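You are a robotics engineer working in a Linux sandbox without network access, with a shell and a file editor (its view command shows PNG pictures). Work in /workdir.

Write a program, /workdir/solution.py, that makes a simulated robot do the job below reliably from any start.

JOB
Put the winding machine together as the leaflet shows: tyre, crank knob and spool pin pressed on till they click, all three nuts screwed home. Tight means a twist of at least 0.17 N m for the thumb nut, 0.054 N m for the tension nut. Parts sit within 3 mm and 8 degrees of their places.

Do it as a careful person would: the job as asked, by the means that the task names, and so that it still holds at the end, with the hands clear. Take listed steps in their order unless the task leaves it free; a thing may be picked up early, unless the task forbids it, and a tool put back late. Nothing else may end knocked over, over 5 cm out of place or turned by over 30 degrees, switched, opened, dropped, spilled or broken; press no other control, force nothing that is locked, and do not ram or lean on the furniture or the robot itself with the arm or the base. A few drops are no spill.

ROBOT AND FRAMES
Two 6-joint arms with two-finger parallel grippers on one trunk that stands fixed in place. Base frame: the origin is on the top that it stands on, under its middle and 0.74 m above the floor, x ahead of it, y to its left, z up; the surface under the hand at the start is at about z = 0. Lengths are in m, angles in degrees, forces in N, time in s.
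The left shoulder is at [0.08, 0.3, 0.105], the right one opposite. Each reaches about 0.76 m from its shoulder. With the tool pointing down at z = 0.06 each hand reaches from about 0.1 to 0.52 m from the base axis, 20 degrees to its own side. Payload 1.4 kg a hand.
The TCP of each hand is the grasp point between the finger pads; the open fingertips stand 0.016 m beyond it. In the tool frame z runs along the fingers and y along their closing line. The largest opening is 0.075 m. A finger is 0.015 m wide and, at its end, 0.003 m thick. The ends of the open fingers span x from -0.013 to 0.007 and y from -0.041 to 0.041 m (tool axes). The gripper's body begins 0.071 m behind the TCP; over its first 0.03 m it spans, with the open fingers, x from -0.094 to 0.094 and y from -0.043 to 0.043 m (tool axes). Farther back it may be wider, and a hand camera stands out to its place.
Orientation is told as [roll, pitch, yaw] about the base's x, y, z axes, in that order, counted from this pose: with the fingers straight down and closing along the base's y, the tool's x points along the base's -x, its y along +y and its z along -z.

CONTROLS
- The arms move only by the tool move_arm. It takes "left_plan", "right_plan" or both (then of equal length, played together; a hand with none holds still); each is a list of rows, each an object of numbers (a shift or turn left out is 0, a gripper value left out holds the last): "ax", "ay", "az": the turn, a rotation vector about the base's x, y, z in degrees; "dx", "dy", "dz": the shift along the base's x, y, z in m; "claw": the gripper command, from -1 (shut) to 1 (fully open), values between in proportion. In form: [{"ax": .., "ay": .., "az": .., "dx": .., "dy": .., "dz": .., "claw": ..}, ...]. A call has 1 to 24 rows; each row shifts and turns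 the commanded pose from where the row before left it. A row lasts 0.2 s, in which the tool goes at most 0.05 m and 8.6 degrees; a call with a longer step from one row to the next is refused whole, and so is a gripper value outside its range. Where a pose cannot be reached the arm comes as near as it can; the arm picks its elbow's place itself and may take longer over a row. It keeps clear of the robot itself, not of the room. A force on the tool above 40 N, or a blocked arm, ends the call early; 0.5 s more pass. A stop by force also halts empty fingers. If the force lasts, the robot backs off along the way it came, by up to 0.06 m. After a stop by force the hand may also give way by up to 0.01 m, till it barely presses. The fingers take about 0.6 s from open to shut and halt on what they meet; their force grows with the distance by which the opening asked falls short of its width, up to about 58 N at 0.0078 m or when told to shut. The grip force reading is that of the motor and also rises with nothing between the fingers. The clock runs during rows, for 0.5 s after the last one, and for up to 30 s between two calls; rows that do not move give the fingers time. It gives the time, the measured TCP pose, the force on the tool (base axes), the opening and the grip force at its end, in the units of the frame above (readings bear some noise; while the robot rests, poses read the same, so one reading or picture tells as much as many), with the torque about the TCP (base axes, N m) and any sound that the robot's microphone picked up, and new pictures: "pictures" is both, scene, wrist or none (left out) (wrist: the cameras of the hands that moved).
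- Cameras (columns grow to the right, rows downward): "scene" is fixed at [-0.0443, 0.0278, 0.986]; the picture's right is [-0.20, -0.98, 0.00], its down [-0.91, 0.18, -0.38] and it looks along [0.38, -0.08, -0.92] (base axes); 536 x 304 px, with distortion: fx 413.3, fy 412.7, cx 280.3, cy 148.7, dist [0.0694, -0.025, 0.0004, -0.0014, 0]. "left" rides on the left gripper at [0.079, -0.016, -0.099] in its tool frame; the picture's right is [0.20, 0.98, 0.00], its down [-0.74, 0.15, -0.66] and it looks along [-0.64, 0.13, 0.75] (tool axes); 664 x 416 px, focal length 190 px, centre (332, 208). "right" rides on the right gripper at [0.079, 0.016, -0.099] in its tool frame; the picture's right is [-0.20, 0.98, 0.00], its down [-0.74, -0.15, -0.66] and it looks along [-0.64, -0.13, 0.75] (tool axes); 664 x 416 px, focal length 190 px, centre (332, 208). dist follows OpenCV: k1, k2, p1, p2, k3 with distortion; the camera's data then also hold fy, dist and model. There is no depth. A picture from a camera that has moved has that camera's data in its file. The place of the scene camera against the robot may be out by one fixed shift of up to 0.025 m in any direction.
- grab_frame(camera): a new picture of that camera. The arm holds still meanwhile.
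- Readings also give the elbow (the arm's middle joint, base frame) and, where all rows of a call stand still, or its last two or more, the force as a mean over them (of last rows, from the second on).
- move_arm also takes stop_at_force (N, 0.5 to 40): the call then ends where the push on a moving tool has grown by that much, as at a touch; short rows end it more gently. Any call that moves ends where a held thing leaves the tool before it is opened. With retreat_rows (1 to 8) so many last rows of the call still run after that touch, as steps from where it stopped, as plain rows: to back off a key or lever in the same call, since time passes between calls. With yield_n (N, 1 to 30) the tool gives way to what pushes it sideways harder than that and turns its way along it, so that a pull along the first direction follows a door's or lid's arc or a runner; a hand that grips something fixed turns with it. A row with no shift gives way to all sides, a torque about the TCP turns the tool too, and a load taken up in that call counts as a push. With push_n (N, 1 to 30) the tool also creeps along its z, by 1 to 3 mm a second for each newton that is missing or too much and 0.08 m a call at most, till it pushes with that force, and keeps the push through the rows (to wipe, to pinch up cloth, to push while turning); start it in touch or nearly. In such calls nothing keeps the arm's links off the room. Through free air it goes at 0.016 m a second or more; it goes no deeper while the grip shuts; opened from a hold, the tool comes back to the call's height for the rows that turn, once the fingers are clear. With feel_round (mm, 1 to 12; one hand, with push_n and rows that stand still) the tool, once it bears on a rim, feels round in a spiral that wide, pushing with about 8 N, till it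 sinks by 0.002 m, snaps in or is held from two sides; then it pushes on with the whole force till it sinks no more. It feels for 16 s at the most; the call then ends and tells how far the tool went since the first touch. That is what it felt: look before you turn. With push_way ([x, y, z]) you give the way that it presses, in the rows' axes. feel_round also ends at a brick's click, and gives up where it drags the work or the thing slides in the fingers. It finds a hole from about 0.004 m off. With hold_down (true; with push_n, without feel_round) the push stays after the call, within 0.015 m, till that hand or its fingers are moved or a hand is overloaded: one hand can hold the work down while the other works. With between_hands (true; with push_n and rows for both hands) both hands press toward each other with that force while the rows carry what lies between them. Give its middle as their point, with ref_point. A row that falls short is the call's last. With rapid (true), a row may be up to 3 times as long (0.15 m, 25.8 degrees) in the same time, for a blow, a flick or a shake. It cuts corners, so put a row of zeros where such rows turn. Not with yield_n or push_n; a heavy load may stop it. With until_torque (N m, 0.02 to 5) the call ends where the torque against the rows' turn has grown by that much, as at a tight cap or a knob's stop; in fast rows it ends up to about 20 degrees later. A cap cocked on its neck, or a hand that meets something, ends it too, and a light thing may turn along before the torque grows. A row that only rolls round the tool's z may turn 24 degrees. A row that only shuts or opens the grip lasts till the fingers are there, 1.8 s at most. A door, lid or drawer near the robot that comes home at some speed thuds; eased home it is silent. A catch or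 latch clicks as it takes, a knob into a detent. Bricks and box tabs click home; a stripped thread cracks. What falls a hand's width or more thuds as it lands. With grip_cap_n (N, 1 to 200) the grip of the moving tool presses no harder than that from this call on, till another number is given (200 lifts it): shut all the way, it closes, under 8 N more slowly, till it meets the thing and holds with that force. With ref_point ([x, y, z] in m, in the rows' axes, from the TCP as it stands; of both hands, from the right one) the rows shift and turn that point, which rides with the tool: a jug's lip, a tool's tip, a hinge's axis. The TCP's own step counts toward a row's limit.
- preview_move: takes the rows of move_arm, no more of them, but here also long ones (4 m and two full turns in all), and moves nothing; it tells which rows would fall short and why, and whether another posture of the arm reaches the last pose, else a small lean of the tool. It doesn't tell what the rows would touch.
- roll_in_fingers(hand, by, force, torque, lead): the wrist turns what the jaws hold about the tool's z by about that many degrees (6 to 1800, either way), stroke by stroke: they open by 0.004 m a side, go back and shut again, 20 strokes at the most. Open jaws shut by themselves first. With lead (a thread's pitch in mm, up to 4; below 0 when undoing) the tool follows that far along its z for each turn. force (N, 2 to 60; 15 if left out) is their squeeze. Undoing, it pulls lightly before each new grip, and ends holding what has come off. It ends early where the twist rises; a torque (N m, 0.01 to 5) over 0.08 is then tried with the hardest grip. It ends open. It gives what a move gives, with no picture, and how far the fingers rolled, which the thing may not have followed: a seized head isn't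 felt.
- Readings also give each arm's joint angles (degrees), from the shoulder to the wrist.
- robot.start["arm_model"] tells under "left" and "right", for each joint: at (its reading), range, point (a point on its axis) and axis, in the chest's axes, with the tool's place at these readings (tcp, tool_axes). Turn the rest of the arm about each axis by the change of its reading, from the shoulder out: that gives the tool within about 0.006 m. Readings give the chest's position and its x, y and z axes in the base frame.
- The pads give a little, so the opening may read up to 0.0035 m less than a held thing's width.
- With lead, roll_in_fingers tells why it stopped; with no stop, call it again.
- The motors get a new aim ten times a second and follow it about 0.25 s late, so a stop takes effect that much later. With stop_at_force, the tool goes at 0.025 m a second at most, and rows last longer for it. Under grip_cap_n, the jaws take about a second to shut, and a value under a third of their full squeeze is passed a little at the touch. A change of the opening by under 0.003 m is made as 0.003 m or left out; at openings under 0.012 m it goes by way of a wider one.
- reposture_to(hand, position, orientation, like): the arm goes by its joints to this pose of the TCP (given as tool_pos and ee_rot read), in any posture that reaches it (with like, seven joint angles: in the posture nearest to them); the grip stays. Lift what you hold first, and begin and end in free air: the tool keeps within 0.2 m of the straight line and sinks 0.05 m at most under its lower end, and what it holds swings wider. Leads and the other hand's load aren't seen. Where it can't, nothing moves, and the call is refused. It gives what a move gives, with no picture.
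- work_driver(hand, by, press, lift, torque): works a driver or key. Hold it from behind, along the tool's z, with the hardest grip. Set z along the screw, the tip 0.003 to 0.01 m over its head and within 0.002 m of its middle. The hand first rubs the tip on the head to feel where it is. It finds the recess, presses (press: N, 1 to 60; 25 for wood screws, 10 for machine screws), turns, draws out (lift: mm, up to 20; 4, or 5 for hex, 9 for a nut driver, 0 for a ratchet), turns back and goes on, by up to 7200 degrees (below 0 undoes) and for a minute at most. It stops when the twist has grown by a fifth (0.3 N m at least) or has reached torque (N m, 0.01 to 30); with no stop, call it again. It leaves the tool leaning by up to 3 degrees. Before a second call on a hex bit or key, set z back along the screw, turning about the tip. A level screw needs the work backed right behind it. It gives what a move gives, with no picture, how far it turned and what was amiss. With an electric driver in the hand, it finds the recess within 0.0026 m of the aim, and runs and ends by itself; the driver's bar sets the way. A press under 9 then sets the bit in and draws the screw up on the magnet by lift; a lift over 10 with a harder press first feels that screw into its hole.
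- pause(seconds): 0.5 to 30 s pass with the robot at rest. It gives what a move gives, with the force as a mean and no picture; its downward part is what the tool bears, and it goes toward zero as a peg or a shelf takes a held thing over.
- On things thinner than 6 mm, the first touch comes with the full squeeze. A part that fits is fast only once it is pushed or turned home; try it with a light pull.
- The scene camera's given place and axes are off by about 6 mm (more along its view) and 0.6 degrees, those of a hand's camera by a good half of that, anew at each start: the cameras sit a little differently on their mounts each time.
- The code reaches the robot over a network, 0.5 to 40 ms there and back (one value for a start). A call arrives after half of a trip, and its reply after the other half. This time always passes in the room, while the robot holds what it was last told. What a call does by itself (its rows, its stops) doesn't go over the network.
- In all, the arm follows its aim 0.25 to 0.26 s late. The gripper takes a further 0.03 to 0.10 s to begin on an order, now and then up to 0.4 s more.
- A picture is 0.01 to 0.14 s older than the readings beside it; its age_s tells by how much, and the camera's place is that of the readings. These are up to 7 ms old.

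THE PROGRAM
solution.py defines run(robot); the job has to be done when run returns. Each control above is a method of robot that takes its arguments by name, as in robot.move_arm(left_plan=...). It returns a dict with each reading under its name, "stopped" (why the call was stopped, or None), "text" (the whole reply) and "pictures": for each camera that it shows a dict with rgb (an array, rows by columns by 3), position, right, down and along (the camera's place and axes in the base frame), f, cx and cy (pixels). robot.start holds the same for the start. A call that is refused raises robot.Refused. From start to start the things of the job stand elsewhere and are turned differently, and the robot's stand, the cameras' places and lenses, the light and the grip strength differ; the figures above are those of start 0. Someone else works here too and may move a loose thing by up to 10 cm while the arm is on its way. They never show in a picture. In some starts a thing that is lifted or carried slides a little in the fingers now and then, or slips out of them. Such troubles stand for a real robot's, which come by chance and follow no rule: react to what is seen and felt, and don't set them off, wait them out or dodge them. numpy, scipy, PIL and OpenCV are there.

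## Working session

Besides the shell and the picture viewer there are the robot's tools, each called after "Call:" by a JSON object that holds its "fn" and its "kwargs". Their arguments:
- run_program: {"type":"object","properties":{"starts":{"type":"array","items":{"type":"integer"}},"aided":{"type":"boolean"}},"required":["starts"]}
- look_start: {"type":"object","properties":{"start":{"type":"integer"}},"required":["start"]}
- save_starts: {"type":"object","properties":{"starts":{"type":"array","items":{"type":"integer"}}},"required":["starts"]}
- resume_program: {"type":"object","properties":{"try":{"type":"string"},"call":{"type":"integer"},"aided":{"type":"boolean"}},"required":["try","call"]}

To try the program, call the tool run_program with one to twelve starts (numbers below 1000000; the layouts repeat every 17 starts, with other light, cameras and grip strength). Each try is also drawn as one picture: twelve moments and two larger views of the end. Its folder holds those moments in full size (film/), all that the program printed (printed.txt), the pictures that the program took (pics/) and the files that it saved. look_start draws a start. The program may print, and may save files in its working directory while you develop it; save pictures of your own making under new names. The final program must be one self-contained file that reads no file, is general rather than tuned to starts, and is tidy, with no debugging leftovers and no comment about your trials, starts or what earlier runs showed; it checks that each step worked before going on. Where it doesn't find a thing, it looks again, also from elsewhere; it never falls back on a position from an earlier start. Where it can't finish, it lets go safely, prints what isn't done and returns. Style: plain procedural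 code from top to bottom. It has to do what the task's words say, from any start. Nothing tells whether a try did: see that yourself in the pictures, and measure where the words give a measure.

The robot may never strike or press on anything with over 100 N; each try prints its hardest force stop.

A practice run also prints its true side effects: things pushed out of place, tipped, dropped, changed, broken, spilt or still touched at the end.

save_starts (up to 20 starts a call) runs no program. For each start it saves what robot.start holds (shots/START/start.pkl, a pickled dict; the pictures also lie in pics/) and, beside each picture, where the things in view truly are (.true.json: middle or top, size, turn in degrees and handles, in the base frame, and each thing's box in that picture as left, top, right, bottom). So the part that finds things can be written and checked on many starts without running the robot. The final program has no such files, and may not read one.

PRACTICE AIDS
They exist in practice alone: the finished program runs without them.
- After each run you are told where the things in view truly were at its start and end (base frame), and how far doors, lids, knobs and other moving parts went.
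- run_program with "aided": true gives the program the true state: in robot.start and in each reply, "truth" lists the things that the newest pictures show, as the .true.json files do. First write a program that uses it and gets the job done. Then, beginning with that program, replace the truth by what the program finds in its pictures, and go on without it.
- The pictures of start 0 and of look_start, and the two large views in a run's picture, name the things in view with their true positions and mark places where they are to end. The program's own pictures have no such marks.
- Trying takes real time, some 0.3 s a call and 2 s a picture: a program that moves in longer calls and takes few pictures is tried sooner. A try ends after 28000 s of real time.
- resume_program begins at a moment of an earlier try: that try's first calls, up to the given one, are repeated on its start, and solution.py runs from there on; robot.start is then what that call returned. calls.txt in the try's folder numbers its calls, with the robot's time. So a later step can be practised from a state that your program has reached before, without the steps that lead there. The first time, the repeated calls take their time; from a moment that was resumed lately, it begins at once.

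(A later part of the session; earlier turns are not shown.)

```bash
cd /workdir; cat src/p1_geo.py src/p2_shapes.py src/p3_see.py
```

```text
from itertools import product

import cv2
import numpy as np
from scipy.optimize import linear_sum_assignment
from scipy.spatial import ConvexHull
from scipy.spatial.transform import Rotation

MM = 1e-3
X, Y, Z = np.eye(3)


def unit(v):
    return v / np.maximum(np.linalg.norm(v, axis=-1, keepdims=True), 1e-12)


def turn(axis, degrees):
    return cv2.Rodrigues(np.radians(degrees) * np.asarray(axis, float))[0]


def rotvec(R):
    return Rotation.from_matrix(R).as_rotvec()


def frame(place=(0, 0, 0), R=None):
    T = np.eye(4)
    T[:3, 3] = place
    if R is not None:
        T[:3, :3] = R
    return T


def inv(T):
    return frame(-T[:3, :3].T @ T[:3, 3], T[:3, :3].T)


def carry(T, points):
    return np.asarray(points) @ T[:3, :3].T + T[:3, 3]


def nudged(T, twist, about=None):
    """T shifted by twist[:3] and turned by twist[3:] about a point (its own origin if none is given)."""
    about = T[:3, 3] if about is None else about
    R = cv2.Rodrigues(np.asarray(twist[3:], float))[0]
    return frame(about + twist[:3] + R @ (T[:3, 3] - about), R @ T[:3, :3])


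def twist_between(A, B, about=None):
    """The twist that takes A to B."""
    about = A[:3, 3] if about is None else about
    D = B @ inv(A)
    return np.r_[carry(D, about) - about, rotvec(D[:3, :3])]


def cross(a, b):
    return a[..., [1, 2, 0]] * b[..., [2, 0, 1]] - a[..., [2, 0, 1]] * b[..., [1, 2, 0]]


def lathe(profile, at=(0, 0), step=1.5):
    """A turned solid; the profile (radius, height in mm) runs from its foot outward and up."""
    rz = np.array(profile, float) * MM
    centre = np.r_[np.array(at) * MM, 0]
    along = np.roll(rz, -1, 0) - rz
    normal = unit(np.c_[along[:, 1], -along[:, 0]])
    edges, walls, rings = [], [], []
    for k, (r, z) in enumerate(rz):
        if r > 0:
            angle = np.linspace(0, 2 * np.pi, int(np.clip(2 * np.pi * r / (step * MM), 12, 90)), endpoint=False)
            out = np.c_[np.cos(angle), np.sin(angle), 0 * angle]
            before, after = normal[k - 1], normal[k]
            convex = np.full(len(out), before[0] * after[1] - before[1] * after[0] > 0)
            edges.append(np.c_[centre + r * out + z * Z, cross(Z, out), before[0] * out + before[1] * Z,
                               after[0] * out + after[1] * Z, convex])
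        count = int(along[k, 1] / (step * MM) + 0.2)
        if r > 0 and count > 0:
            walls += [np.r_[centre[:2], rz[k] + along[k] * (i + 0.5) / count, normal[k]] for i in range(count)]
    levels = np.unique(rz[:, 1])
    for low, high in zip(levels, levels[1:]):
        ends = sorted(sorted(a[0] + d[0] * (z - a[1]) / d[1] for z in (low, high))
                      for a, d in zip(rz, along) if min(a[1], a[1] + d[1]) < (low + high) / 2 < max(a[1], a[1] + d[1]))
        rings += [np.r_[centre[:2], inner[1], outer[0], low, high] for inner, outer in zip(ends[::2], ends[1::2])]
    return dict(edges=edges, walls=walls, rings=rings, hulls=[])


def loft(*sections, step=1.5):
    """A solid through convex sections (height, anticlockwise corners; in mm), from the lowest up."""
    rims = np.array([[(x, y, z) for x, y in corners] for z, corners in sections], float) * MM
    around = np.roll(rims, -1, 1) - rims
    sides = unit(cross(around[:-1] + around[1:], np.diff(rims, axis=0)))
    faces = np.concatenate([0 * sides[:1] - Z, sides, 0 * sides[:1] + Z])
    edges = []
    for level, k in np.ndindex(rims.shape[:2]):
        lines = [(around[level, k], faces[level, k], faces[level + 1, k])]
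        if level < len(sides):
            lines.append((rims[level + 1, k] - rims[level, k], sides[level, k - 1], sides[level, k]))
        for run, one, other in lines:
            count = round(np.linalg.norm(run) / (step * MM))
            edges += [np.r_[rims[level, k] + run * (i + 0.5) / count, unit(run), one, other, 1] for i in range(count)]
    hulls = [np.unique(ConvexHull(np.vstack(pair)).equations.round(7), axis=0) for pair in zip(rims, rims[1:])]
    return dict(edges=edges, walls=[], rings=[], hulls=hulls)


def box(x0, x1, y0, y1):
    return [(x0, y0), (x1, y0), (x1, y1), (x0, y1)]


def shape(*solids):
    whole = {key: [row for solid in solids for row in solid[key]] for key in ('edges', 'walls', 'rings', 'hulls')}
    for key, width in (('edges', 13), ('walls', 6), ('rings', 6)):
        whole[key] = np.vstack(whole[key] + [np.zeros((0, width))])
    return whole


def depth_in(body, points):
    """How far inside the body each point lies; below zero, about how far outside."""
    x, y, inner, outer, low, high = body['rings'].T
    radius, z = np.hypot(points[:, :1] - x, points[:, 1:2] - y), points[:, 2:]
    depths = [np.minimum(np.minimum(np.where(inner > 0, radius - inner, 1), outer - radius), np.minimum(z - low, high - z))]
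    depths += [-(points @ hull[:, :3].T + hull[:, 3]).max(1, keepdims=True) for hull in body['hulls']]
    return np.hstack(depths).max(1)


def hidden(body, points, eye, slack=0.3 * MM):
    """Which points the body hides from the eye (all in the body's frame)."""
    ray = eye - points
    result = np.zeros(len(points), bool)
    if len(body['rings']):
        x, y, inner, outer, low, high = body['rings'].T
        dx, dy, dz = ray[:, :1], ray[:, 1:2], np.where(abs(ray[:, 2:]) < 1e-9, 1e-9, ray[:, 2:])
        px, py, pz = points[:, :1] - x, points[:, 1:2] - y, points[:, 2:]
        a, b = (low - pz) / dz, (high - pz) / dz
        enter, leave = np.maximum(np.minimum(a, b), 0.004), np.minimum(np.maximum(a, b), 1)
        nearest = np.clip(-(px * dx + py * dy) / (dx * dx + dy * dy + 1e-12), enter, leave)
        least, first, last = (np.hypot(px + t * dx, py + t * dy) for t in (nearest, enter, leave))
        result |= ((enter < leave) & (least < outer - slack) & (np.maximum(first, last) > inner + slack)).any(1)
    for hull in body['hulls']:
        rate = ray @ hull[:, :3].T
        t = -(points @ hull[:, :3].T + hull[:, 3] + slack) / np.where(abs(rate) < 1e-12, 1e-12, rate)
        result |= np.where(rate < 0, t, 0).max(1) < np.where(rate >= 0, t, 1).min(1)
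    return result


def contour(body, eye):
    """The body's edges that the eye sees: points, directions, and whether they lie on an outline."""
    edges = body['edges']
    to_eye = eye - edges[:, :3]
    front_a, front_b = (np.sum(to_eye * edges[:, k:k + 3], 1) > 0 for k in (6, 9))
    outline = (front_a != front_b) & (edges[:, 12] > 0)
    keep = outline | (front_a & front_b & (np.sum(edges[:, 6:9] * edges[:, 9:12], 1) < 0.75))
    points, ways, outlines = [edges[keep, :3]], [edges[keep, 3:6]], [outline[keep]]
    x, y, r, z, nr, nz = body['walls'].T
    cosine = (r - nz * (eye[2] - z) / nr) / (np.hypot(eye[0] - x, eye[1] - y) + 1e-9)
    for side in (-1, 1):
        angle = np.arctan2(eye[1] - y, eye[0] - x) + side * np.arccos(np.clip(cosine, -1, 1))
        seen = abs(cosine) < 1
        points.append(np.c_[x + r * np.cos(angle), y + r * np.sin(angle), z][seen])
        ways.append(np.c_[-nz * np.cos(angle), -nz * np.sin(angle), nr][seen])
        outlines.append(seen[seen])
    points, ways, outlines = np.vstack(points), np.vstack(ways), np.concatenate(outlines)
    free = ~hidden(body, points, eye)
    return points[free], ways[free], outlines[free]
POSTS = dict(first=(-71.9, -22), second=(82, -22), spindle=(-25.5, -22), wheel=(26.1, -22), tension=(-44.9, 38), stub=(55, 42))
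DECK = 13
DECK_OUTLINE = box(-101.2, 101.2, -65.4, 65.4)


def post(name, radius, top):
    return lathe([(0, DECK), (radius, DECK), (radius, top - 1.5), (radius - 1, top), (0, top)], POSTS[name])


BASE = shape(loft((2.3, box(-101.3, 101.3, -65.5, 65.5)), (DECK, DECK_OUTLINE), step=3),
             post('first', 2.9, 53), post('second', 2.9, 53), post('spindle', 2.8, 29.2), post('wheel', 2.8, 29.2), post('stub', 2.8, 21.2),
             lathe([(0, DECK), (7.8, DECK), (7.8, 20.9), (3.4, 20.9), (3.4, 33.3), (2.4, 34.3), (2.4, 43.4), (1.4, 44.6), (0, 44.6)],
                   POSTS['tension']))
FINGER_SECTIONS = [(-62, -62, 8.2, 3.5, 25), (-46, -45.2, 7.6, 2.3, 19.1), (-13.2, -29, 6.2, 0.3, 6.8),
                   (2.5, -18.2, 5.6, 0.15, 4.4), (16, -6.3, 5.1, 0, 2.3)]
FINGERS = {side: shape(loft(*[(z, [(far, side * 0.57), (near, side * (0.57 + bevel)), (near, side * (0.57 + thick)),
                                   (far, side * (0.57 + thick))][::side])
                              for z, far, near, bevel, thick in FINGER_SECTIONS], step=2)) for side in (1, -1)}
PALM = shape(loft((-200, box(-62, 20, -68, 68)), (-60, box(-62, 20, -68, 68)), step=200))


def turned(*profile):
    return shape(lathe(profile))


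def bore(radius, depth, at):
    """The upper rim of a round hole."""
    rim = lathe([(radius, depth), (radius, 0), (radius + 1, 0), (radius + 1, depth)], at)
    return dict(edges=rim['edges'][:1], walls=[], rings=[], hulls=[])


def square_bore(half, depth):
    """The upper rim of a square hole."""
    rims = np.array(loft((depth - 1, box(-half, half, -half, half)), (depth, box(-half, half, -half, half)))['edges'])
    rim = rims[rims[:, 2] > (depth - 0.1) * MM]
    rim[:, 6:9] *= -1
    return dict(edges=[rim], walls=[], rings=[], hulls=[])


def nut(radius, collar, hole):
    return turned((hole, 0), (collar, 0), (collar, 4.6), (radius, 4.6), (radius, 13.9), (hole, 13.9))


CRANK_HALF = [(-9.8, -5.3), (-8.5, -8.3), (-5.5, -9.6), (31.3, -7.2), (34.4, -5.9), (35.7, -2.9)]
CRANK_OUTLINE = CRANK_HALF + [(x, -y) for x, y in CRANK_HALF[::-1]]
CRANK_THROW = 27.9
BAR_HOLES = dict(first=(-76.9, 3.2), spindle=(-30.6, 6.35), wheel=(21, 9.35), second=(76.9, 3.2))
BODIES = {
    'spindle': turned((0, 0.2), (10.9, 0.2), (10.9, 1.7), (7.95, 1.7), (7.95, 12.5), (5.95, 14.9), (5.95, 31.6), (2.55, 31.6),
                      (2.55, 44.8), (1.55, 46), (0, 46)),
    'tyre': turned((8.05, 1.2), (12.85, 1.2), (12.85, 8.6), (8.05, 8.6)),
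    'wheel': shape(lathe([(0, 0.3), (37.7, 0.3), (37.7, 11.4), (31.8, 11.4), (31.8, 5.3), (11.7, 5.3), (8.85, 8.7), (8.85, 35.6), (0, 35.6)]),
                   loft((35.6, box(-4.5, 4.5, -4.5, 4.5)), (44.5, box(-4.5, 4.5, -4.5, 4.5)), (46, box(-3.5, 3.5, -3.5, 3.5)))),
    'spacer': turned((3.2, 0.5), (7.65, 0.5), (7.65, 19.5), (3.2, 19.5)),
    'bar': shape(loft((0.25, box(-90.9, 90.9, -15, 15)), (7.8, box(-90.9, 90.9, -15, 15)), step=2.5),
                 *[bore(radius, 7.8, (x, 0)) for x, radius in BAR_HOLES.values()]),
    'thumb nut': nut(11.9, 8.4, 2.9),
    'disc': turned((4.5, 0), (10.7, 0), (13, 3), (10.7, 6), (4.5, 6), (3.6, 5), (3.6, 1)),
    'tension nut': nut(10.6, 7.3, 2.5),
    'crank': shape(loft((0.2, CRANK_OUTLINE), (8.9, CRANK_OUTLINE)), square_bore(4.55, 8.9),
                   lathe([(0, 8.9), (3, 8.9), (3, 17.8), (2, 19), (0, 19)], (CRANK_THROW, 0))),
    'knob': turned((3.9, 0.4), (6.5, 0.4), (6.8, 5.6), (8.35, 14), (8.2, 23), (5.7, 27.4), (0, 27.4), (0, 10), (3.9, 10)),
    'spool pin': turned((3.6, 0.2), (9.9, 0.2), (9.9, 11.7), (2.95, 11.7), (2.95, 54), (1.45, 57), (0, 57), (0, 9), (3.6, 9)),
    'bobbin': turned((3.1, 0.3), (10, 0.3), (10, 1), (4.35, 1), (4.35, 11), (10, 11), (10, 11.7), (3.1, 11.7)),
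    'spool': turned((4, 0.7), (13.9, 0.7), (13.9, 3.2), (13.1, 3.2), (13.1, 39.9), (13.9, 39.9), (13.9, 42.4), (4, 42.4)),
}
TRAY_FLOOR, TRAY_RIM = 6, 13
TRAYS = [shape(loft((0, box(-120, 120, -half, half)), (TRAY_FLOOR, box(-120, 120, -half, half)), step=400),
               *[loft((0, side), (TRAY_RIM, side), step=4)
                 for side in (box(-120, -115, -half, half), box(115, 120, -half, half),
                              box(-120, 120, -half, 5 - half), box(-120, 120, half - 5, half))]) for half in (100, 115)]
DARK, METAL = ((-0.9, 0.06, 0.06), (0.35, 0.13, 0.14)), ((0, 0.05, 0.06), (1.2, 0.12, 0.14))
WHITE = (0.28, 0.04, 0.08), (0.3, 0.1, 0.11)
COLOURS = {'spindle': METAL, 'tyre': DARK, 'wheel': ((-0.5, 0.85, 0.06), (0.5, 0.3, 0.2)), 'spacer': DARK, 'bar': WHITE,
           'thumb nut': ((-0.15, 0.22, 0.95), (0.7, 0.18, 0.4)), 'disc': METAL, 'tension nut': DARK, 'crank': DARK,
           'knob': ((0.12, 0.19, 0.31), (0.35, 0.12, 0.12)), 'spool pin': WHITE, 'bobbin': METAL,
           'spool': ((0, 0.45, 0.25), (0.7, 0.4, 0.3))}
def pixels(shot, points):
    local = (points - shot['pose'][:3, 3]) @ shot['pose'][:3, :3]
    return local[..., :2] / np.maximum(local[..., 2:], 1e-4) * shot['f'] + shot['centre']


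def sample(image, uv, how=cv2.INTER_LINEAR):
    return cv2.remap(image, uv.astype(np.float32), None, how)


def in_picture(shot, uv, margin=3):
    height, width = shot['image'].shape[:2]
    return (uv[..., 0] > margin) & (uv[..., 1] > margin) & (uv[..., 0] < width - margin) & (uv[..., 1] < height - margin)


def visible_edges(shot, body, T, screens=()):
    """The body's edges in a shot: world points, pixels, normals in the picture, outline flags."""
    eye = shot['pose'][:3, 3]
    points, ways, outline = contour(body, carry(inv(T), eye))
    points, ways = carry(T, points), ways @ T[:3, :3].T
    uv = pixels(shot, points)
    keep = in_picture(shot, uv)
    for screen, where in screens:
        back = inv(where)
        keep[keep] = ~hidden(screen, carry(back, points[keep]), carry(back, eye), -0.6 * MM)
    tangent = unit(pixels(shot, points + 0.1 * MM * ways) - uv)
    return points[keep], uv[keep], np.c_[tangent[:, 1], -tangent[:, 0]][keep], outline[keep]


def edge_offsets(shot, uv, normal, reach):
    """How far along each normal the likeliest edge lies, and how clear it is (0 to 1)."""
    s = np.arange(-round(4 * reach) - 2, round(4 * reach) + 3) / 2
    spots = uv[:, None] + s[:, None] * normal[:, None]
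    gx, gy = sample(shot['gx'], spots, cv2.INTER_CUBIC), sample(shot['gy'], spots, cv2.INTER_CUBIC)
    nx, ny = normal.T.astype(np.float32)[:, :, None, None]
    across, along = ((gx * nx + gy * ny) ** 2).sum(2), ((gx * ny - gy * nx) ** 2).sum(2)
    clear = np.maximum(across - along, 0) / (across + along + shot['noise'])
    left, middle, right = (np.sqrt(across[:, k:k + len(s) - 2]) for k in range(3))
    peak = (middle >= left) & (middle >= right)
    merit = peak * clear[:, 1:-1] * np.sqrt(middle) * np.exp(-0.5 * (s[1:-1] / reach) ** 2)
    rows, best = np.arange(len(uv)), merit.argmax(1)
    left, middle, right = left[rows, best], middle[rows, best], right[rows, best]
    offset = s[best + 1] + np.clip(0.25 * (right - left) / np.maximum(2 * middle - left - right, 1e-6), -0.25, 0.25)
    return offset, (merit[rows, best] > 0) * clear[rows, best + 1]


def pixel_gradient(shot, points, normal):
    """Pixels along the normal per metre that a point moves."""
    R = shot['pose'][:3, :3]
    local = (points - shot['pose'][:3, 3]) @ R
    return np.c_[normal, -np.sum(normal * local[:, :2], 1) / local[:, 2]] * shot['f'] / local[:, 2:] @ R.T


def develop(picture):
    """A picture with its colour gradients, and per pixel the direction (as a double angle) of a sharp edge there."""
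    image = picture['rgb'].astype(np.float32)
    smooth = cv2.GaussianBlur(image, (0, 0), 0.5)
    gx, gy = (cv2.Scharr(smooth, cv2.CV_32F, *order, scale=1 / 32) for order in ((1, 0), (0, 1)))
    xx, yy, xy = (np.einsum('ijk,ijk->ij', a, b) for a, b in ((gx, gx), (gy, gy), (gx, gy)))
    noise = 8 * float(np.percentile((xx + yy)[::4, ::4], 35)) + 4
    slope = np.sqrt(xx + yy)
    ridge = np.clip(3 * (slope - 0.85 * cv2.GaussianBlur(slope, (0, 0), 1.5)) / (slope + noise ** 0.5), 0, 1)
    edges = np.dstack([xx - yy, 2 * xy]) * (ridge / (xx + yy + noise / 4))[..., None]
    return dict(image=image, gx=gx, gy=gy, noise=noise, edges=edges, f=picture['f'], centre=np.array([picture['cx'], picture['cy']]) - 0.5)


def agreement(shot, body, T, screens, shifts, most=1000):
    """For each shift of a body, how much of its edges lies along the picture's; and how much there is to see."""
    points, _, normal, outline = visible_edges(shot, body, T, screens)
    if len(points) < 4:
        return np.zeros(len(shifts)), 0
    every = 1 + len(points) // most
    points, normal, worth = points[::every], normal[::every], np.where(outline, 1, 0.6)[::every] * every
    wanted = np.c_[normal[:, 0] ** 2 - normal[:, 1] ** 2, 2 * normal[:, 0] * normal[:, 1]] * worth[:, None]
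    R, eye = shot['pose'][:3, :3], shot['pose'][:3, 3]
    lens = np.array([[shot['f'], 0, 0], [0, shot['f'], 0], [*shot['centre'], 1]])
    u, v, depth = (np.add.outer(a, b) for a, b in zip(np.float32(shifts @ R @ lens).T, np.float32((points - eye) @ R @ lens).T))
    field = cv2.remap(shot['edges'], u / depth, v / depth, cv2.INTER_LINEAR)
    return field.reshape(len(shifts), -1) @ np.float32(wanted.ravel()), worth.sum()


def grid(x, y, z=0, step=0.6):
    """Shifts up to so many millimetres either way."""
    ticks = [np.arange(-round(reach / step), round(reach / step) + 1) * step * MM for reach in (x, y, z)]
    return np.stack(np.meshgrid(*ticks), -1).reshape(-1, 3)


def search(views, poses, shifts):
    """Of the poses, each with any of the shifts, the one whose edges agree best with the views; and how well."""
    best = -1, poses[0]
    for T in poses:
        scores = [agreement(shot, body, T @ on, screens, shifts) for shot, body, on, screens in views]
        merit = sum(score for score, _ in scores) / (sum(count for _, count in scores) + 8)
        if merit.max() > best[0]:
            best = merit.max(), frame(shifts[merit.argmax()]) @ T
    return best[1], best[0]


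def edge_terms(shot, body, T, reach, screens):
    """Normal equations for the twist of a body that lays its edges on the picture's, and the share that lie on them."""
    points, uv, normal, outline = visible_edges(shot, body, T, screens)
    if len(points) < 4:
        return np.zeros((6, 6)), np.zeros(6), np.zeros(2)
    offset, clear = edge_offsets(shot, uv, normal, reach)
    gradient = pixel_gradient(shot, points, normal)
    rates = np.c_[gradient, cross(points - T[:3, 3], gradient)]
    scatter = max(0.45, reach / 2)
    worth = np.where(outline, 1, 0.4)
    weight = worth * clear / (scatter + offset ** 2 / scatter) ** 2
    return rates.T @ (rates * weight[:, None]), rates.T @ (weight * offset), np.array([worth @ (clear / (1 + offset ** 2)), worth.sum()])


def settle(views, T, spread, reaches=(3, 2, 1.5, 1, 1), guess=None, wobble=None):
    """Fits a pose to the edges in views (shot, body, pose of the body on T, screens); spread is its prior covariance.

    Gives the pose, the information that the edges hold on it, and the share of them that were found."""
    pose = T if guess is None else guess
    for reach in reaches:
        info, pull, found = np.zeros((6, 6)), np.zeros(6), np.zeros(2)
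        for shot, body, on, screens in views:
            H, b, share = edge_terms(shot, body, pose @ on, reach, screens)
            lever = screws(np.tile(pose[:3, 3], (3, 1)), np.eye(3), (pose @ on)[:3, 3])
            lever = np.c_[np.eye(6)[:, :3], lever]
            H, b = lever.T @ H @ lever, lever.T @ b
            soften = np.eye(6) if wobble is None else np.linalg.inv(np.eye(6) + H @ wobble)
            info, pull, found = info + soften @ H, pull + soften @ b, found + share
        moved = twist_between(T, pose)
        pose = nudged(T, spread @ np.linalg.solve(np.eye(6) + info @ spread, pull + info @ moved))
    return pose, info, found[0] / (found[1] + 3)


def screws(points, axes, about):
    """As columns, the twists about a point that unit turns round the given axes cause."""
    return np.r_[cross(axes, about - points).T, axes.T]


def spread_of(shift, tilt):
    """A pose covariance from deviations along (mm) and about (degrees) the three axes."""
    return np.diag(np.r_[np.broadcast_to(shift, 3) * MM, np.radians(np.broadcast_to(tilt, 3))] ** 2)


def greenness(image):
    red, green = image[..., 0], image[..., 1]
    return (green - red) / (green + red + 20)


def green_only(shot):
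    """The shot with nothing in it but the base's green."""
    mask = np.clip((cv2.GaussianBlur(greenness(shot['image']), (0, 0), 1) - 0.04) * 12, 0, 1) * 200
    return dict(shot, **develop(dict(rgb=np.dstack([mask, mask]), f=shot['f'], cx=shot['centre'][0] + 0.5, cy=shot['centre'][1] + 0.5)))
```

```bash
cd /workdir; cat src/p4_arm.py src/p5_move.py src/p6_base.py
```

```text
JOINTS = [0, 1, 3, 4, 5, 6]
DOWN = np.diag([-1.0, 1, -1])
BACKLASH = np.radians(0.08)
ARM_ERRORS = np.r_[[6 * MM] * 3, np.radians([1] * 3), np.radians([2.5] * 6), [3 * MM] * 3, np.radians([0.3] * 3)]
JOINT_NOISE = np.radians(0.1)
cell = {}


def tool_reading(reply, hand):
    return frame(reply[hand + '_tool_pos'], Rotation.from_euler('xyz', reply[hand + '_ee_rot'], degrees=True).as_matrix() @ DOWN)


def camera_reading(picture):
    return frame(picture['position'], Rotation.from_matrix(np.c_[picture['right'], picture['down'], picture['along']]).as_matrix())


def new_arm(start, hand):
    model, chest = start['arm_model'][hand], np.array(start['chest position'])
    at = np.radians(model['at'])[JOINTS]
    return dict(hand=hand, side=1 if hand == 'left' else -1, at=at, q=at, slack=np.zeros(6), errors=np.zeros(18),
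                limits=np.radians(model['range'])[JOINTS] + np.radians([1, -1]),
                points=np.array(model['point'])[JOINTS] + chest, axes=unit(np.array(model['axis'])[JOINTS]),
                tool=frame(model['tcp'] + chest, Rotation.from_matrix(np.transpose(model['tool_axes'])).as_matrix()),
                mount=inv(tool_reading(start, hand)) @ camera_reading(start['pictures'][hand]),
                load=None, width=start[hand + '_width'], covariance=np.diag(ARM_ERRORS ** 2), sightings=[], mount_terms=(np.zeros((6, 6)), np.zeros(6)))


def chain(arm, q, root=np.eye(4)):
    """The tool's pose at these joint angles, with a point on each joint's axis and its direction."""
    T, points, axes = root, [], []
    for point, axis, angle in zip(arm['points'], arm['axes'], q - arm['at']):
        points.append(T[:3, :3] @ point + T[:3, 3])
        axes.append(T[:3, :3] @ axis)
        R = cv2.Rodrigues(angle * axis)[0]
        T = T @ frame(point - R @ point, R)
    return T @ arm['tool'], np.array(points), np.array(axes)


def true_chain(arm, q):
    """The same with the arm's errors as far as they have been learnt."""
    return chain(arm, q + arm['errors'][6:12], nudged(np.eye(4), arm['errors'][:6], arm['points'][0]))


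def joints_now(arm):
    return arm['q'] - BACKLASH * arm['slack']


def tool_now(arm):
    return true_chain(arm, joints_now(arm))[0]


def camera_on_tool(arm):
    return nudged(arm['mount'], arm['errors'][12:])


def solve(arm, T, q, model=true_chain):
    """Joint angles within their limits that put the tool at T, its place before its bearing; and what is left over."""
    weight = np.array([1, 1, 1, 0.03, 0.03, 0.03])
    low, high = arm['limits'].T
    for _ in range(30):
        pose, points, axes = model(arm, q)
        miss, rates = twist_between(pose, T), screws(points, axes, pose[:3, 3]) * weight[:, None]
        free = np.ones(6, bool)
        for _ in range(2):
            step = np.linalg.solve((rates * free).T @ (rates * free) + 1e-7 * np.eye(6), (rates * free).T @ (miss * weight))
            free &= ~((q <= low) & (step < 0) | (q >= high) & (step > 0))
        if abs(step).max() < 1e-4:
            break
        q = np.clip(q + step * min(1, 0.5 / abs(step).max()), low, high)
    return q, miss


def take_readings(reply):
    cell['reply'] = reply
    for hand, arm in cell['arms'].items():
        rough = np.radians(reply[hand + '_joint angles'])[JOINTS]
        pose, points, axes = chain(arm, rough)
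        weight = np.array([1, 1, 1, 0.06, 0.06, 0.06])
        rates = screws(points, axes, pose[:3, 3]) * weight[:, None]
        q = rough + np.linalg.solve(rates.T @ rates + 0.06 ** 2 * np.eye(6), rates.T @ (twist_between(pose, tool_reading(reply, hand)) * weight))
        arm['slack'] = np.clip(arm['slack'] + (q - arm['q']) / 0.004, -1, 1)
        arm.update(q=q, width=reply[hand + '_width'], force=np.array(reply[hand + '_force']))
    return reply


def camera_rates(arm, q, about):
    """The camera's pose, and its twists about a point per unit of each of the arm's errors."""
    tool, points, axes = true_chain(arm, q)
    camera = tool @ camera_on_tool(arm)
    root, eye, turned = np.tile(arm['points'][0], (3, 1)), np.tile(camera[:3, 3], (3, 1)), tool[:3, :3]
    return camera, np.c_[np.eye(6)[:, :3], screws(root, np.eye(3), about), screws(points, axes, about),
                         np.r_[turned, 0 * turned], screws(eye, turned.T, about)]


def calibrate():
    """Fits both arms' errors, and the places where the base has stood, to all sightings of the base."""
    arms, places = list(cell['arms'].values()), cell['places']
    size = 36 + 3 * len(places)
    for _ in range(2):
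        H = np.diag(np.r_[ARM_ERRORS ** -2, ARM_ERRORS ** -2, np.full(size - 36, 100.0)])
        b = -np.diag(H) * np.r_[arms[0]['errors'], arms[1]['errors'], np.zeros(size - 36)]
        for k, arm in enumerate(arms):
            mount = slice(18 * k + 12, 18 * k + 18)
            info, seen = arm['mount_terms']
            H[mount, mount] += info
            b[mount] += info @ (seen - arm['errors'][12:])
            for q, index, camera_on_base, info in arm['sightings']:
                base = places[index]
                camera, rates = camera_rates(arm, q, base[:3, 3])
                miss = twist_between(camera, base @ camera_on_base, base[:3, 3])
                axes = np.kron(np.eye(2), base[:3, :3])
                info = axes @ info @ axes.T
                info = np.linalg.solve(np.eye(6) + info @ rates[:, 6:12] @ rates[:, 6:12].T * JOINT_NOISE ** 2, info)
                info = info / (1 + miss @ info @ miss / 40)
                row = np.zeros((6, size))
                row[:, 18 * k:18 * k + 18], row[:, 36 + 3 * index:39 + 3 * index] = rates, -np.eye(6)[:, [0, 1, 5]]
                H, b = H + row.T @ info @ row, b + row.T @ info @ miss
        covariance = np.linalg.inv(H)
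        step = covariance @ b
        for k, arm in enumerate(arms):
            own = np.r_[18 * k:18 * k + 18, size - 3:size]
            arm.update(errors=arm['errors'] + step[18 * k:18 * k + 18], covariance=covariance[np.ix_(own, own)])
        for index, (x, y, yaw) in enumerate(step[36:].reshape(-1, 3)):
            places[index] = nudged(places[index], np.array([x, y, 0, 0, 0, yaw]))


def finger_frames(tool, width):
    return [(FINGERS[side], tool @ frame((0, side * width / 2, 0))) for side in (1, -1)]


def shot_from(arm, picture):
    shot = develop(picture)
    q = joints_now(arm)
    tool = true_chain(arm, q)[0]
    return dict(shot, arm=arm, q=q, tool=tool, pose=tool @ camera_on_tool(arm), hand=finger_frames(tool, arm['width']) + [(PALM, tool)])


def look(arm):
    return shot_from(arm, cell['robot'].grab_frame(camera=arm['hand'])['pictures'][arm['hand']])


def measure_mount(arm, shot):
    """Learns how the camera sits on the hand from the outline of the open fingers."""
    shot = dict(shot, pose=arm['mount'])
    steps = np.arange(-10, 11) * MM
    shifts = np.stack(np.meshgrid(steps, steps, steps), -1).reshape(-1, 3)
    fingers = finger_frames(np.eye(4), arm['width'])
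    upper = [(shape(loft((-200, box(-70, 20, -70, 70)), (-42, box(-70, 20, -70, 70)), step=200)), np.eye(4))]
    merit = np.zeros(len(shifts))
    for body, T in fingers:
        points, _, normal, outline = visible_edges(shot, body, T, upper)
        uv = pixels(shot, points[outline] + shifts[:, None])
        across = sample(shot['gx'], uv).sum(2) * normal[outline, 0] + sample(shot['gy'], uv).sum(2) * normal[outline, 1]
        merit += np.sqrt(abs(across)).sum(1)
    eye = frame(arm['mount'][:3, 3])
    views = [(shot, body, inv(eye) @ T, upper) for body, T in fingers]
    pose, info, found = settle(views, eye, spread_of(3, 0.3), (2, 1.5, 1, 1, 1), frame(shifts[merit.argmax()]) @ eye)
    seen = -twist_between(eye, pose)
    arm['mount_terms'] = (np.linalg.solve(np.eye(6) + info @ spread_of(0.2, 0.2), info), seen)
    arm['errors'][12:] = seen
    return found


def base_spread(shot):
    """How far off the base may appear in a shot, as a covariance."""
    arm = shot['arm']
    rates = camera_rates(arm, shot['q'], cell['places'][-1][:3, 3])[1]
    both = np.c_[rates, -np.eye(6)[:, [0, 1, 5]]]
    return both @ arm['covariance'] @ both.T + rates[:, 6:12] @ rates[:, 6:12].T * JOINT_NOISE ** 2


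def sight_base(shot, screens=(), guess=None):
    """Finds the base near where it should be in a shot, and learns from it. Gives its pose in that shot, or None."""
    base, spread = cell['places'][-1], base_spread(shot)
    screens = shot['hand'] + list(screens)
    doubt = np.sqrt(np.trace(spread[:3, :3]) + 0.01 * np.trace(spread[3:, 3:]))
    guesses = [base if guess is None else guess]
    if doubt > 2 * MM:
        top = shape(loft((DECK - 0.1, DECK_OUTLINE), (DECK, DECK_OUTLINE), step=4))
        guesses.append(settle([(green_only(shot), top, np.eye(4), screens)], base, 4 * spread, (20, 14, 10, 6, 3, 2), guesses[0])[0])
    fits = [settle([(shot, BASE, np.eye(4), screens)], base, 4 * spread, guess=guess) for guess in guesses]
    pose, info, found = max(fits, key=lambda fit: fit[2])
    shot['found'] = found
    if found < 0.35:
        return None
    axes = np.kron(np.eye(2), pose[:3, :3])
    shot['arm']['sightings'].append((shot['q'], len(cell['places']) - 1, inv(pose) @ shot['pose'], axes.T @ info @ axes / 4))
    return pose
ROW_KEYS = ('dx', 'dy', 'dz', 'ax', 'ay', 'az')


def pointing(place, yaw, lean=0):
    """A tool pose with the fingers down and the camera looking toward the yaw; a lean swings the tips that way."""
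    return frame(place, turn(Z, yaw) @ turn(Y, -lean) @ DOWN)


def bearing_from(arm, place):
    x, y = (place - arm['points'][0])[:2]
    return np.degrees(np.arctan2(y, x))


def posture(arm, T):
    """Joint angles for a pose, and by how many degrees the tool's bearing falls short (180 if its place does)."""
    q, miss = solve(arm, T, np.radians([-bearing_from(arm, T[:3, 3]), 20, 100, 60, 90, 0]))
    return q, np.degrees(np.linalg.norm(miss[3:])) if np.linalg.norm(miss[:3]) < 4 * MM else 180


def claw(width):
    return float(np.clip(width / 0.0375 - 1, -1, 1))


def send(arm, rows, **options):
    for k in range(0, len(rows), 24):
        reply = take_readings(cell['robot'].move_arm(**{arm['hand'] + '_plan': rows[k:k + 24]}, **options))
        if reply['stopped']:
            break
    return reply


def row_between(A, B):
    step = twist_between(A, B)
    return dict(zip(ROW_KEYS, np.r_[step[:3], np.degrees(step[3:])].tolist()))


def rows_needed(arm, start, end):
    """The step between two postures, in rows."""
    step = twist_between(chain(arm, start)[0], chain(arm, end)[0])
    return max(np.linalg.norm(step[:3]) / 0.049, np.linalg.norm(step[3:]) / np.radians(8.5))


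def sweep(arm, start, end, pace):
    """Postures from one to another, a row apart: round the arm's foot, the height changing evenly."""
    foot = true_chain(arm, start)[1][0]
    ends = [true_chain(arm, q)[0] for q in (start, end)]
    polar = np.array([[np.hypot(*(T[:2, 3] - foot[:2])), np.arctan2(*(T[1::-1, 3] - foot[1::-1])), T[2, 3]] for T in ends])
    way = np.linalg.norm((polar[1] - polar[0]) * [1, polar[:, 0].max(), 1])
    count = int(np.ceil(max(way / pace, np.linalg.norm(twist_between(*ends)[3:]) / np.radians(7.5), 0.01)))
    for _ in range(4):
        path = [start]
        for share in np.arange(1, count) / count:
            q = start + share * (end - start)
            radius, angle, height = polar[0] + share * (polar[1] - polar[0])
            place = foot[0] + radius * np.cos(angle), foot[1] + radius * np.sin(angle), height
            path.append(solve(arm, frame(place, true_chain(arm, q)[0][:3, :3]), q)[0])
        steps = list(zip(path, path[1:] + [end]))
        longest = max(rows_needed(arm, *step) for step in steps)
        if longest < 1:
            break
        count = int(count * min(longest, 1.3)) + 1
    return [q for a, b in steps for q in np.linspace(a, b, 2 if rows_needed(arm, a, b) < 1 else int(abs(b - a).sum() / 0.06) + 2)[1:]]


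def rows_through(arm, goals, pace=0.045):
    """The rows that take the tool through poses, each reached as nearly as the arm can."""
    path = [joints_now(arm)]
    for T in goals:
        path += path[-1:] * (len(path) > 1) + sweep(arm, path[-1], posture(arm, T)[0], pace)
    poses = [chain(arm, q)[0] for q in path]
    return [row_between(*pair) for pair in zip(poses, poses[1:])]


def glide(arm, goals, pace=0.045, width=None, **options):
    rows = rows_through(arm, goals, pace)
    if width is not None:
        rows[0]['claw'] = claw(width)
    return send(arm, rows, **options)


def reachable(arm, T):
    """Whether the arm gets to a pose, and keeps clear of the robot there."""
    q, short = posture(arm, T)
    if short > 1.5:
        return False
    easy = pointing(polar(arm, arm['side'] * bearing_from(arm, T[:3, 3]), 0.28, 0.1), bearing_from(arm, T[:3, 3]))
    poses = [chain(arm, angles)[0] for angles in (joints_now(arm), posture(arm, easy)[0], q)]
    reply = cell['robot'].preview_move(**{arm['hand'] + '_plan': [row_between(*pair) for pair in zip(poses, poses[1:])]})
    return 'row 2' not in str(reply.get(arm['hand'] + ' hand would fall short'))


def raised(T, mm):
    return shift_of(Z * mm * MM) @ T


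def polar(arm, bearing, radius, height):
    """A place round the arm's foot; bearings count away from the other arm."""
    return np.r_[(arm['points'][0] + radius * turn(Z, bearing * arm['side'])[:, 0])[:2], height]


def radius_from(arm, place):
    return np.linalg.norm((place - arm['points'][0])[..., :2], axis=-1)


def shift_of(way):
    return frame(np.array(way, float))


def travel(arm, T, height=0.11, **options):
    """Goes to a pose by way of a safe height."""
    here = tool_now(arm)
    goals = [shift_of(Z * (height - pose[2, 3])) @ pose for pose in (here, T) if pose[2, 3] < height - 3 * MM]
    return glide(arm, goals + [T], **options)


def arrive(arm, T, within=1.0 * MM, tries=4):
    """Corrects the last move until the tool is there."""
    for _ in range(tries):
        miss = twist_between(tool_now(arm), T)
        if np.linalg.norm(miss * [1, 1, 0.6, 0.04, 0.04, 0.02]) < within:
            break
        if glide(arm, [T])['stopped']:
            break
    return np.linalg.norm(twist_between(tool_now(arm), T)[:3]) < 3 * within


def set_jaws(arm, width, **options):
    return send(arm, [dict(claw=claw(width))], **options)


def push(arm, force, rows, **options):
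    """Creeps straight down until the tool bears on something with a force."""
    here = joints_now(arm)
    lower = solve(arm, raised(tool_now(arm), -20), here)[0]
    way = unit(chain(arm, lower)[0][:3, 3] - chain(arm, here)[0][:3, 3])
    return send(arm, rows, push_n=force, push_way=way.tolist(), **options)


def still(count):
    return [{} for _ in range(int(np.clip(count, 1, 24)))]
GROUND_STEP = 4 * MM
GROUND = np.dstack(np.meshgrid(np.arange(0, 0.62, GROUND_STEP), np.arange(-0.62, 0.62, GROUND_STEP), 0))
PINS = shape(*[post(name, 2.9, top) for name, top in (('first', 53), ('second', 53), ('spindle', 29.2), ('wheel', 29.2), ('tension', 44.6))])
CALIBRATION_STATIONS = [(-45, 0.24, 0.17, 0), (-60, 0.3, 0.13, 25), (-75, 0.24, 0.13, 0), (-45, 0.34, 0.11, 0), (-20, 0.33, 0.13, 0),
                        (-10, 0.26, 0.22, 20), (15, 0.24, 0.15, 0), (-30, 0.2, 0.12, -15), (-40, 0.38, 0.2, 25), (-30, 0.3, 0.11, -15)]


def yaw_of(T):
    return np.degrees(np.arctan2(T[1, 0], T[0, 0]))


def wrapped(degrees, period=360):
    return (degrees + period / 2) % period - period / 2


def unscreened(shot, points):
    """Which points lie in a shot and are not behind the hand."""
    eye = shot['pose'][:3, 3]
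    free = in_picture(shot, pixels(shot, points))
    for body, T in shot['hand']:
        free[free] = ~hidden(body, carry(inv(T), points[free]), carry(inv(T), eye), -2 * MM)
    return free


def ground_map(shot, image, height):
    """An image of a shot laid out on the ground, and where the shot shows that ground."""
    points = GROUND + height * MM * Z
    return sample(image, pixels(shot, points)), unscreened(shot, points.reshape(-1, 3)).reshape(points.shape[:2])


def spot_rectangle(evidence, halves):
    """Where on the ground the evidence fills a rectangle and stops at its sides, and how well."""
    around = np.dstack(np.meshgrid(*[np.arange(-48, 49) * GROUND_STEP / MM] * 2))
    best = -1, None
    for yaw in range(-90, 90, 3):
        outside = (abs(around @ turn(Z, yaw)[:2, :2]) - halves).max(2)
        kernel = (outside < 20) * np.where(outside < 0, 1, -1) / np.sum(outside < 0)
        merit = cv2.filter2D(np.float32(evidence), -1, kernel, borderType=cv2.BORDER_CONSTANT)
        if merit.max() > best[0]:
            best = merit.max(), frame(GROUND.reshape(-1, 3)[merit.argmax()], turn(Z, yaw))
    return best[1], best[0]


def spot_base(shot):
    """Where a shot shows a green plate of the base's size, either way round; None if nowhere."""
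    green, seen = ground_map(shot, greenness(shot['image']), DECK)
    pose, merit = spot_rectangle(seen * np.where(green > 0.07, 1, -0.3), DECK_OUTLINE[2])
    return pose if merit > 0.3 else None


def right_way_round(shot, rough):
    """The base's pose in a shot, told from its half turn by the posts; None if they don't tell."""
    top = shape(loft((DECK - 0.1, DECK_OUTLINE), (DECK, DECK_OUTLINE), step=4))
    spread = spread_of(15, (4, 4, 6))
    pose = settle([(green_only(shot), top, np.eye(4), shot['hand'])], rough, spread, (10, 6, 4, 3, 2))[0]
    fits = [settle([(shot, BASE, np.eye(4), shot['hand'])], pose @ frame(R=turn(Z, yaw)), spread)[0] for yaw in (0, 180)]
    merits = [search([(shot, PINS, np.eye(4), shot['hand'])], [fit], grid(2, 2, 0, 1))[1] for fit in fits]
    return fits[np.argmax(merits)] if max(merits) > min(merits) + 0.1 else None


def station_pose(arm, station, target):
    """The tool at a station (bearing, radius, height, lean), turned so that a target shows beside the fingers."""
    place = polar(arm, *station[:3])
    ahead = bearing_from(arm, place)
    toward = np.degrees(np.arctan2(*(target - place + 0.03 * turn(Z, ahead)[:, 0])[1::-1]))
    aside = np.clip(250 * (np.linalg.norm((target - place)[:2]) - 0.06), 0, 40) * (1 if station[0] % 2 else -1)
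    return pointing(place, ahead + np.clip(wrapped(toward + aside - ahead), -100, 100), station[3])


def find_base(arm):
    """Looks for the base from one station after another, and notes where it stands."""
    for station in CALIBRATION_STATIONS:
        travel(arm, station_pose(arm, station, np.array([0.3, 0, 0])))
        shot = look(arm)
        rough = spot_base(shot)
        pose = None if rough is None else right_way_round(shot, rough)
        if pose is not None:
            cell['places'].append(frame(pose[:3, 3] * [1, 1, 0], turn(Z, yaw_of(pose))))
            calibrate()
            if sight_base(shot, guess=pose) is not None:
                calibrate()
                return True
            cell['places'].pop()
    return False


def learn_arm(arm, stations):
    """Pictures the base from many postures, to learn how the arm differs from its readings."""
    for station in stations:
        travel(arm, station_pose(arm, station, cell['places'][-1][:3, 3]))
        shot = look(arm)
        rough = None if arm['sightings'] else spot_base(shot)
        pose = sight_base(shot, guess=None if rough is None else right_way_round(shot, rough))
        print('learn', shot['found'], None if pose is None else twist_between(cell['places'][-1], pose) * [1e3, 1e3, 1e3, 57, 57, 57])  #D
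        calibrate()
    return len(arm['sightings']) > 4
```

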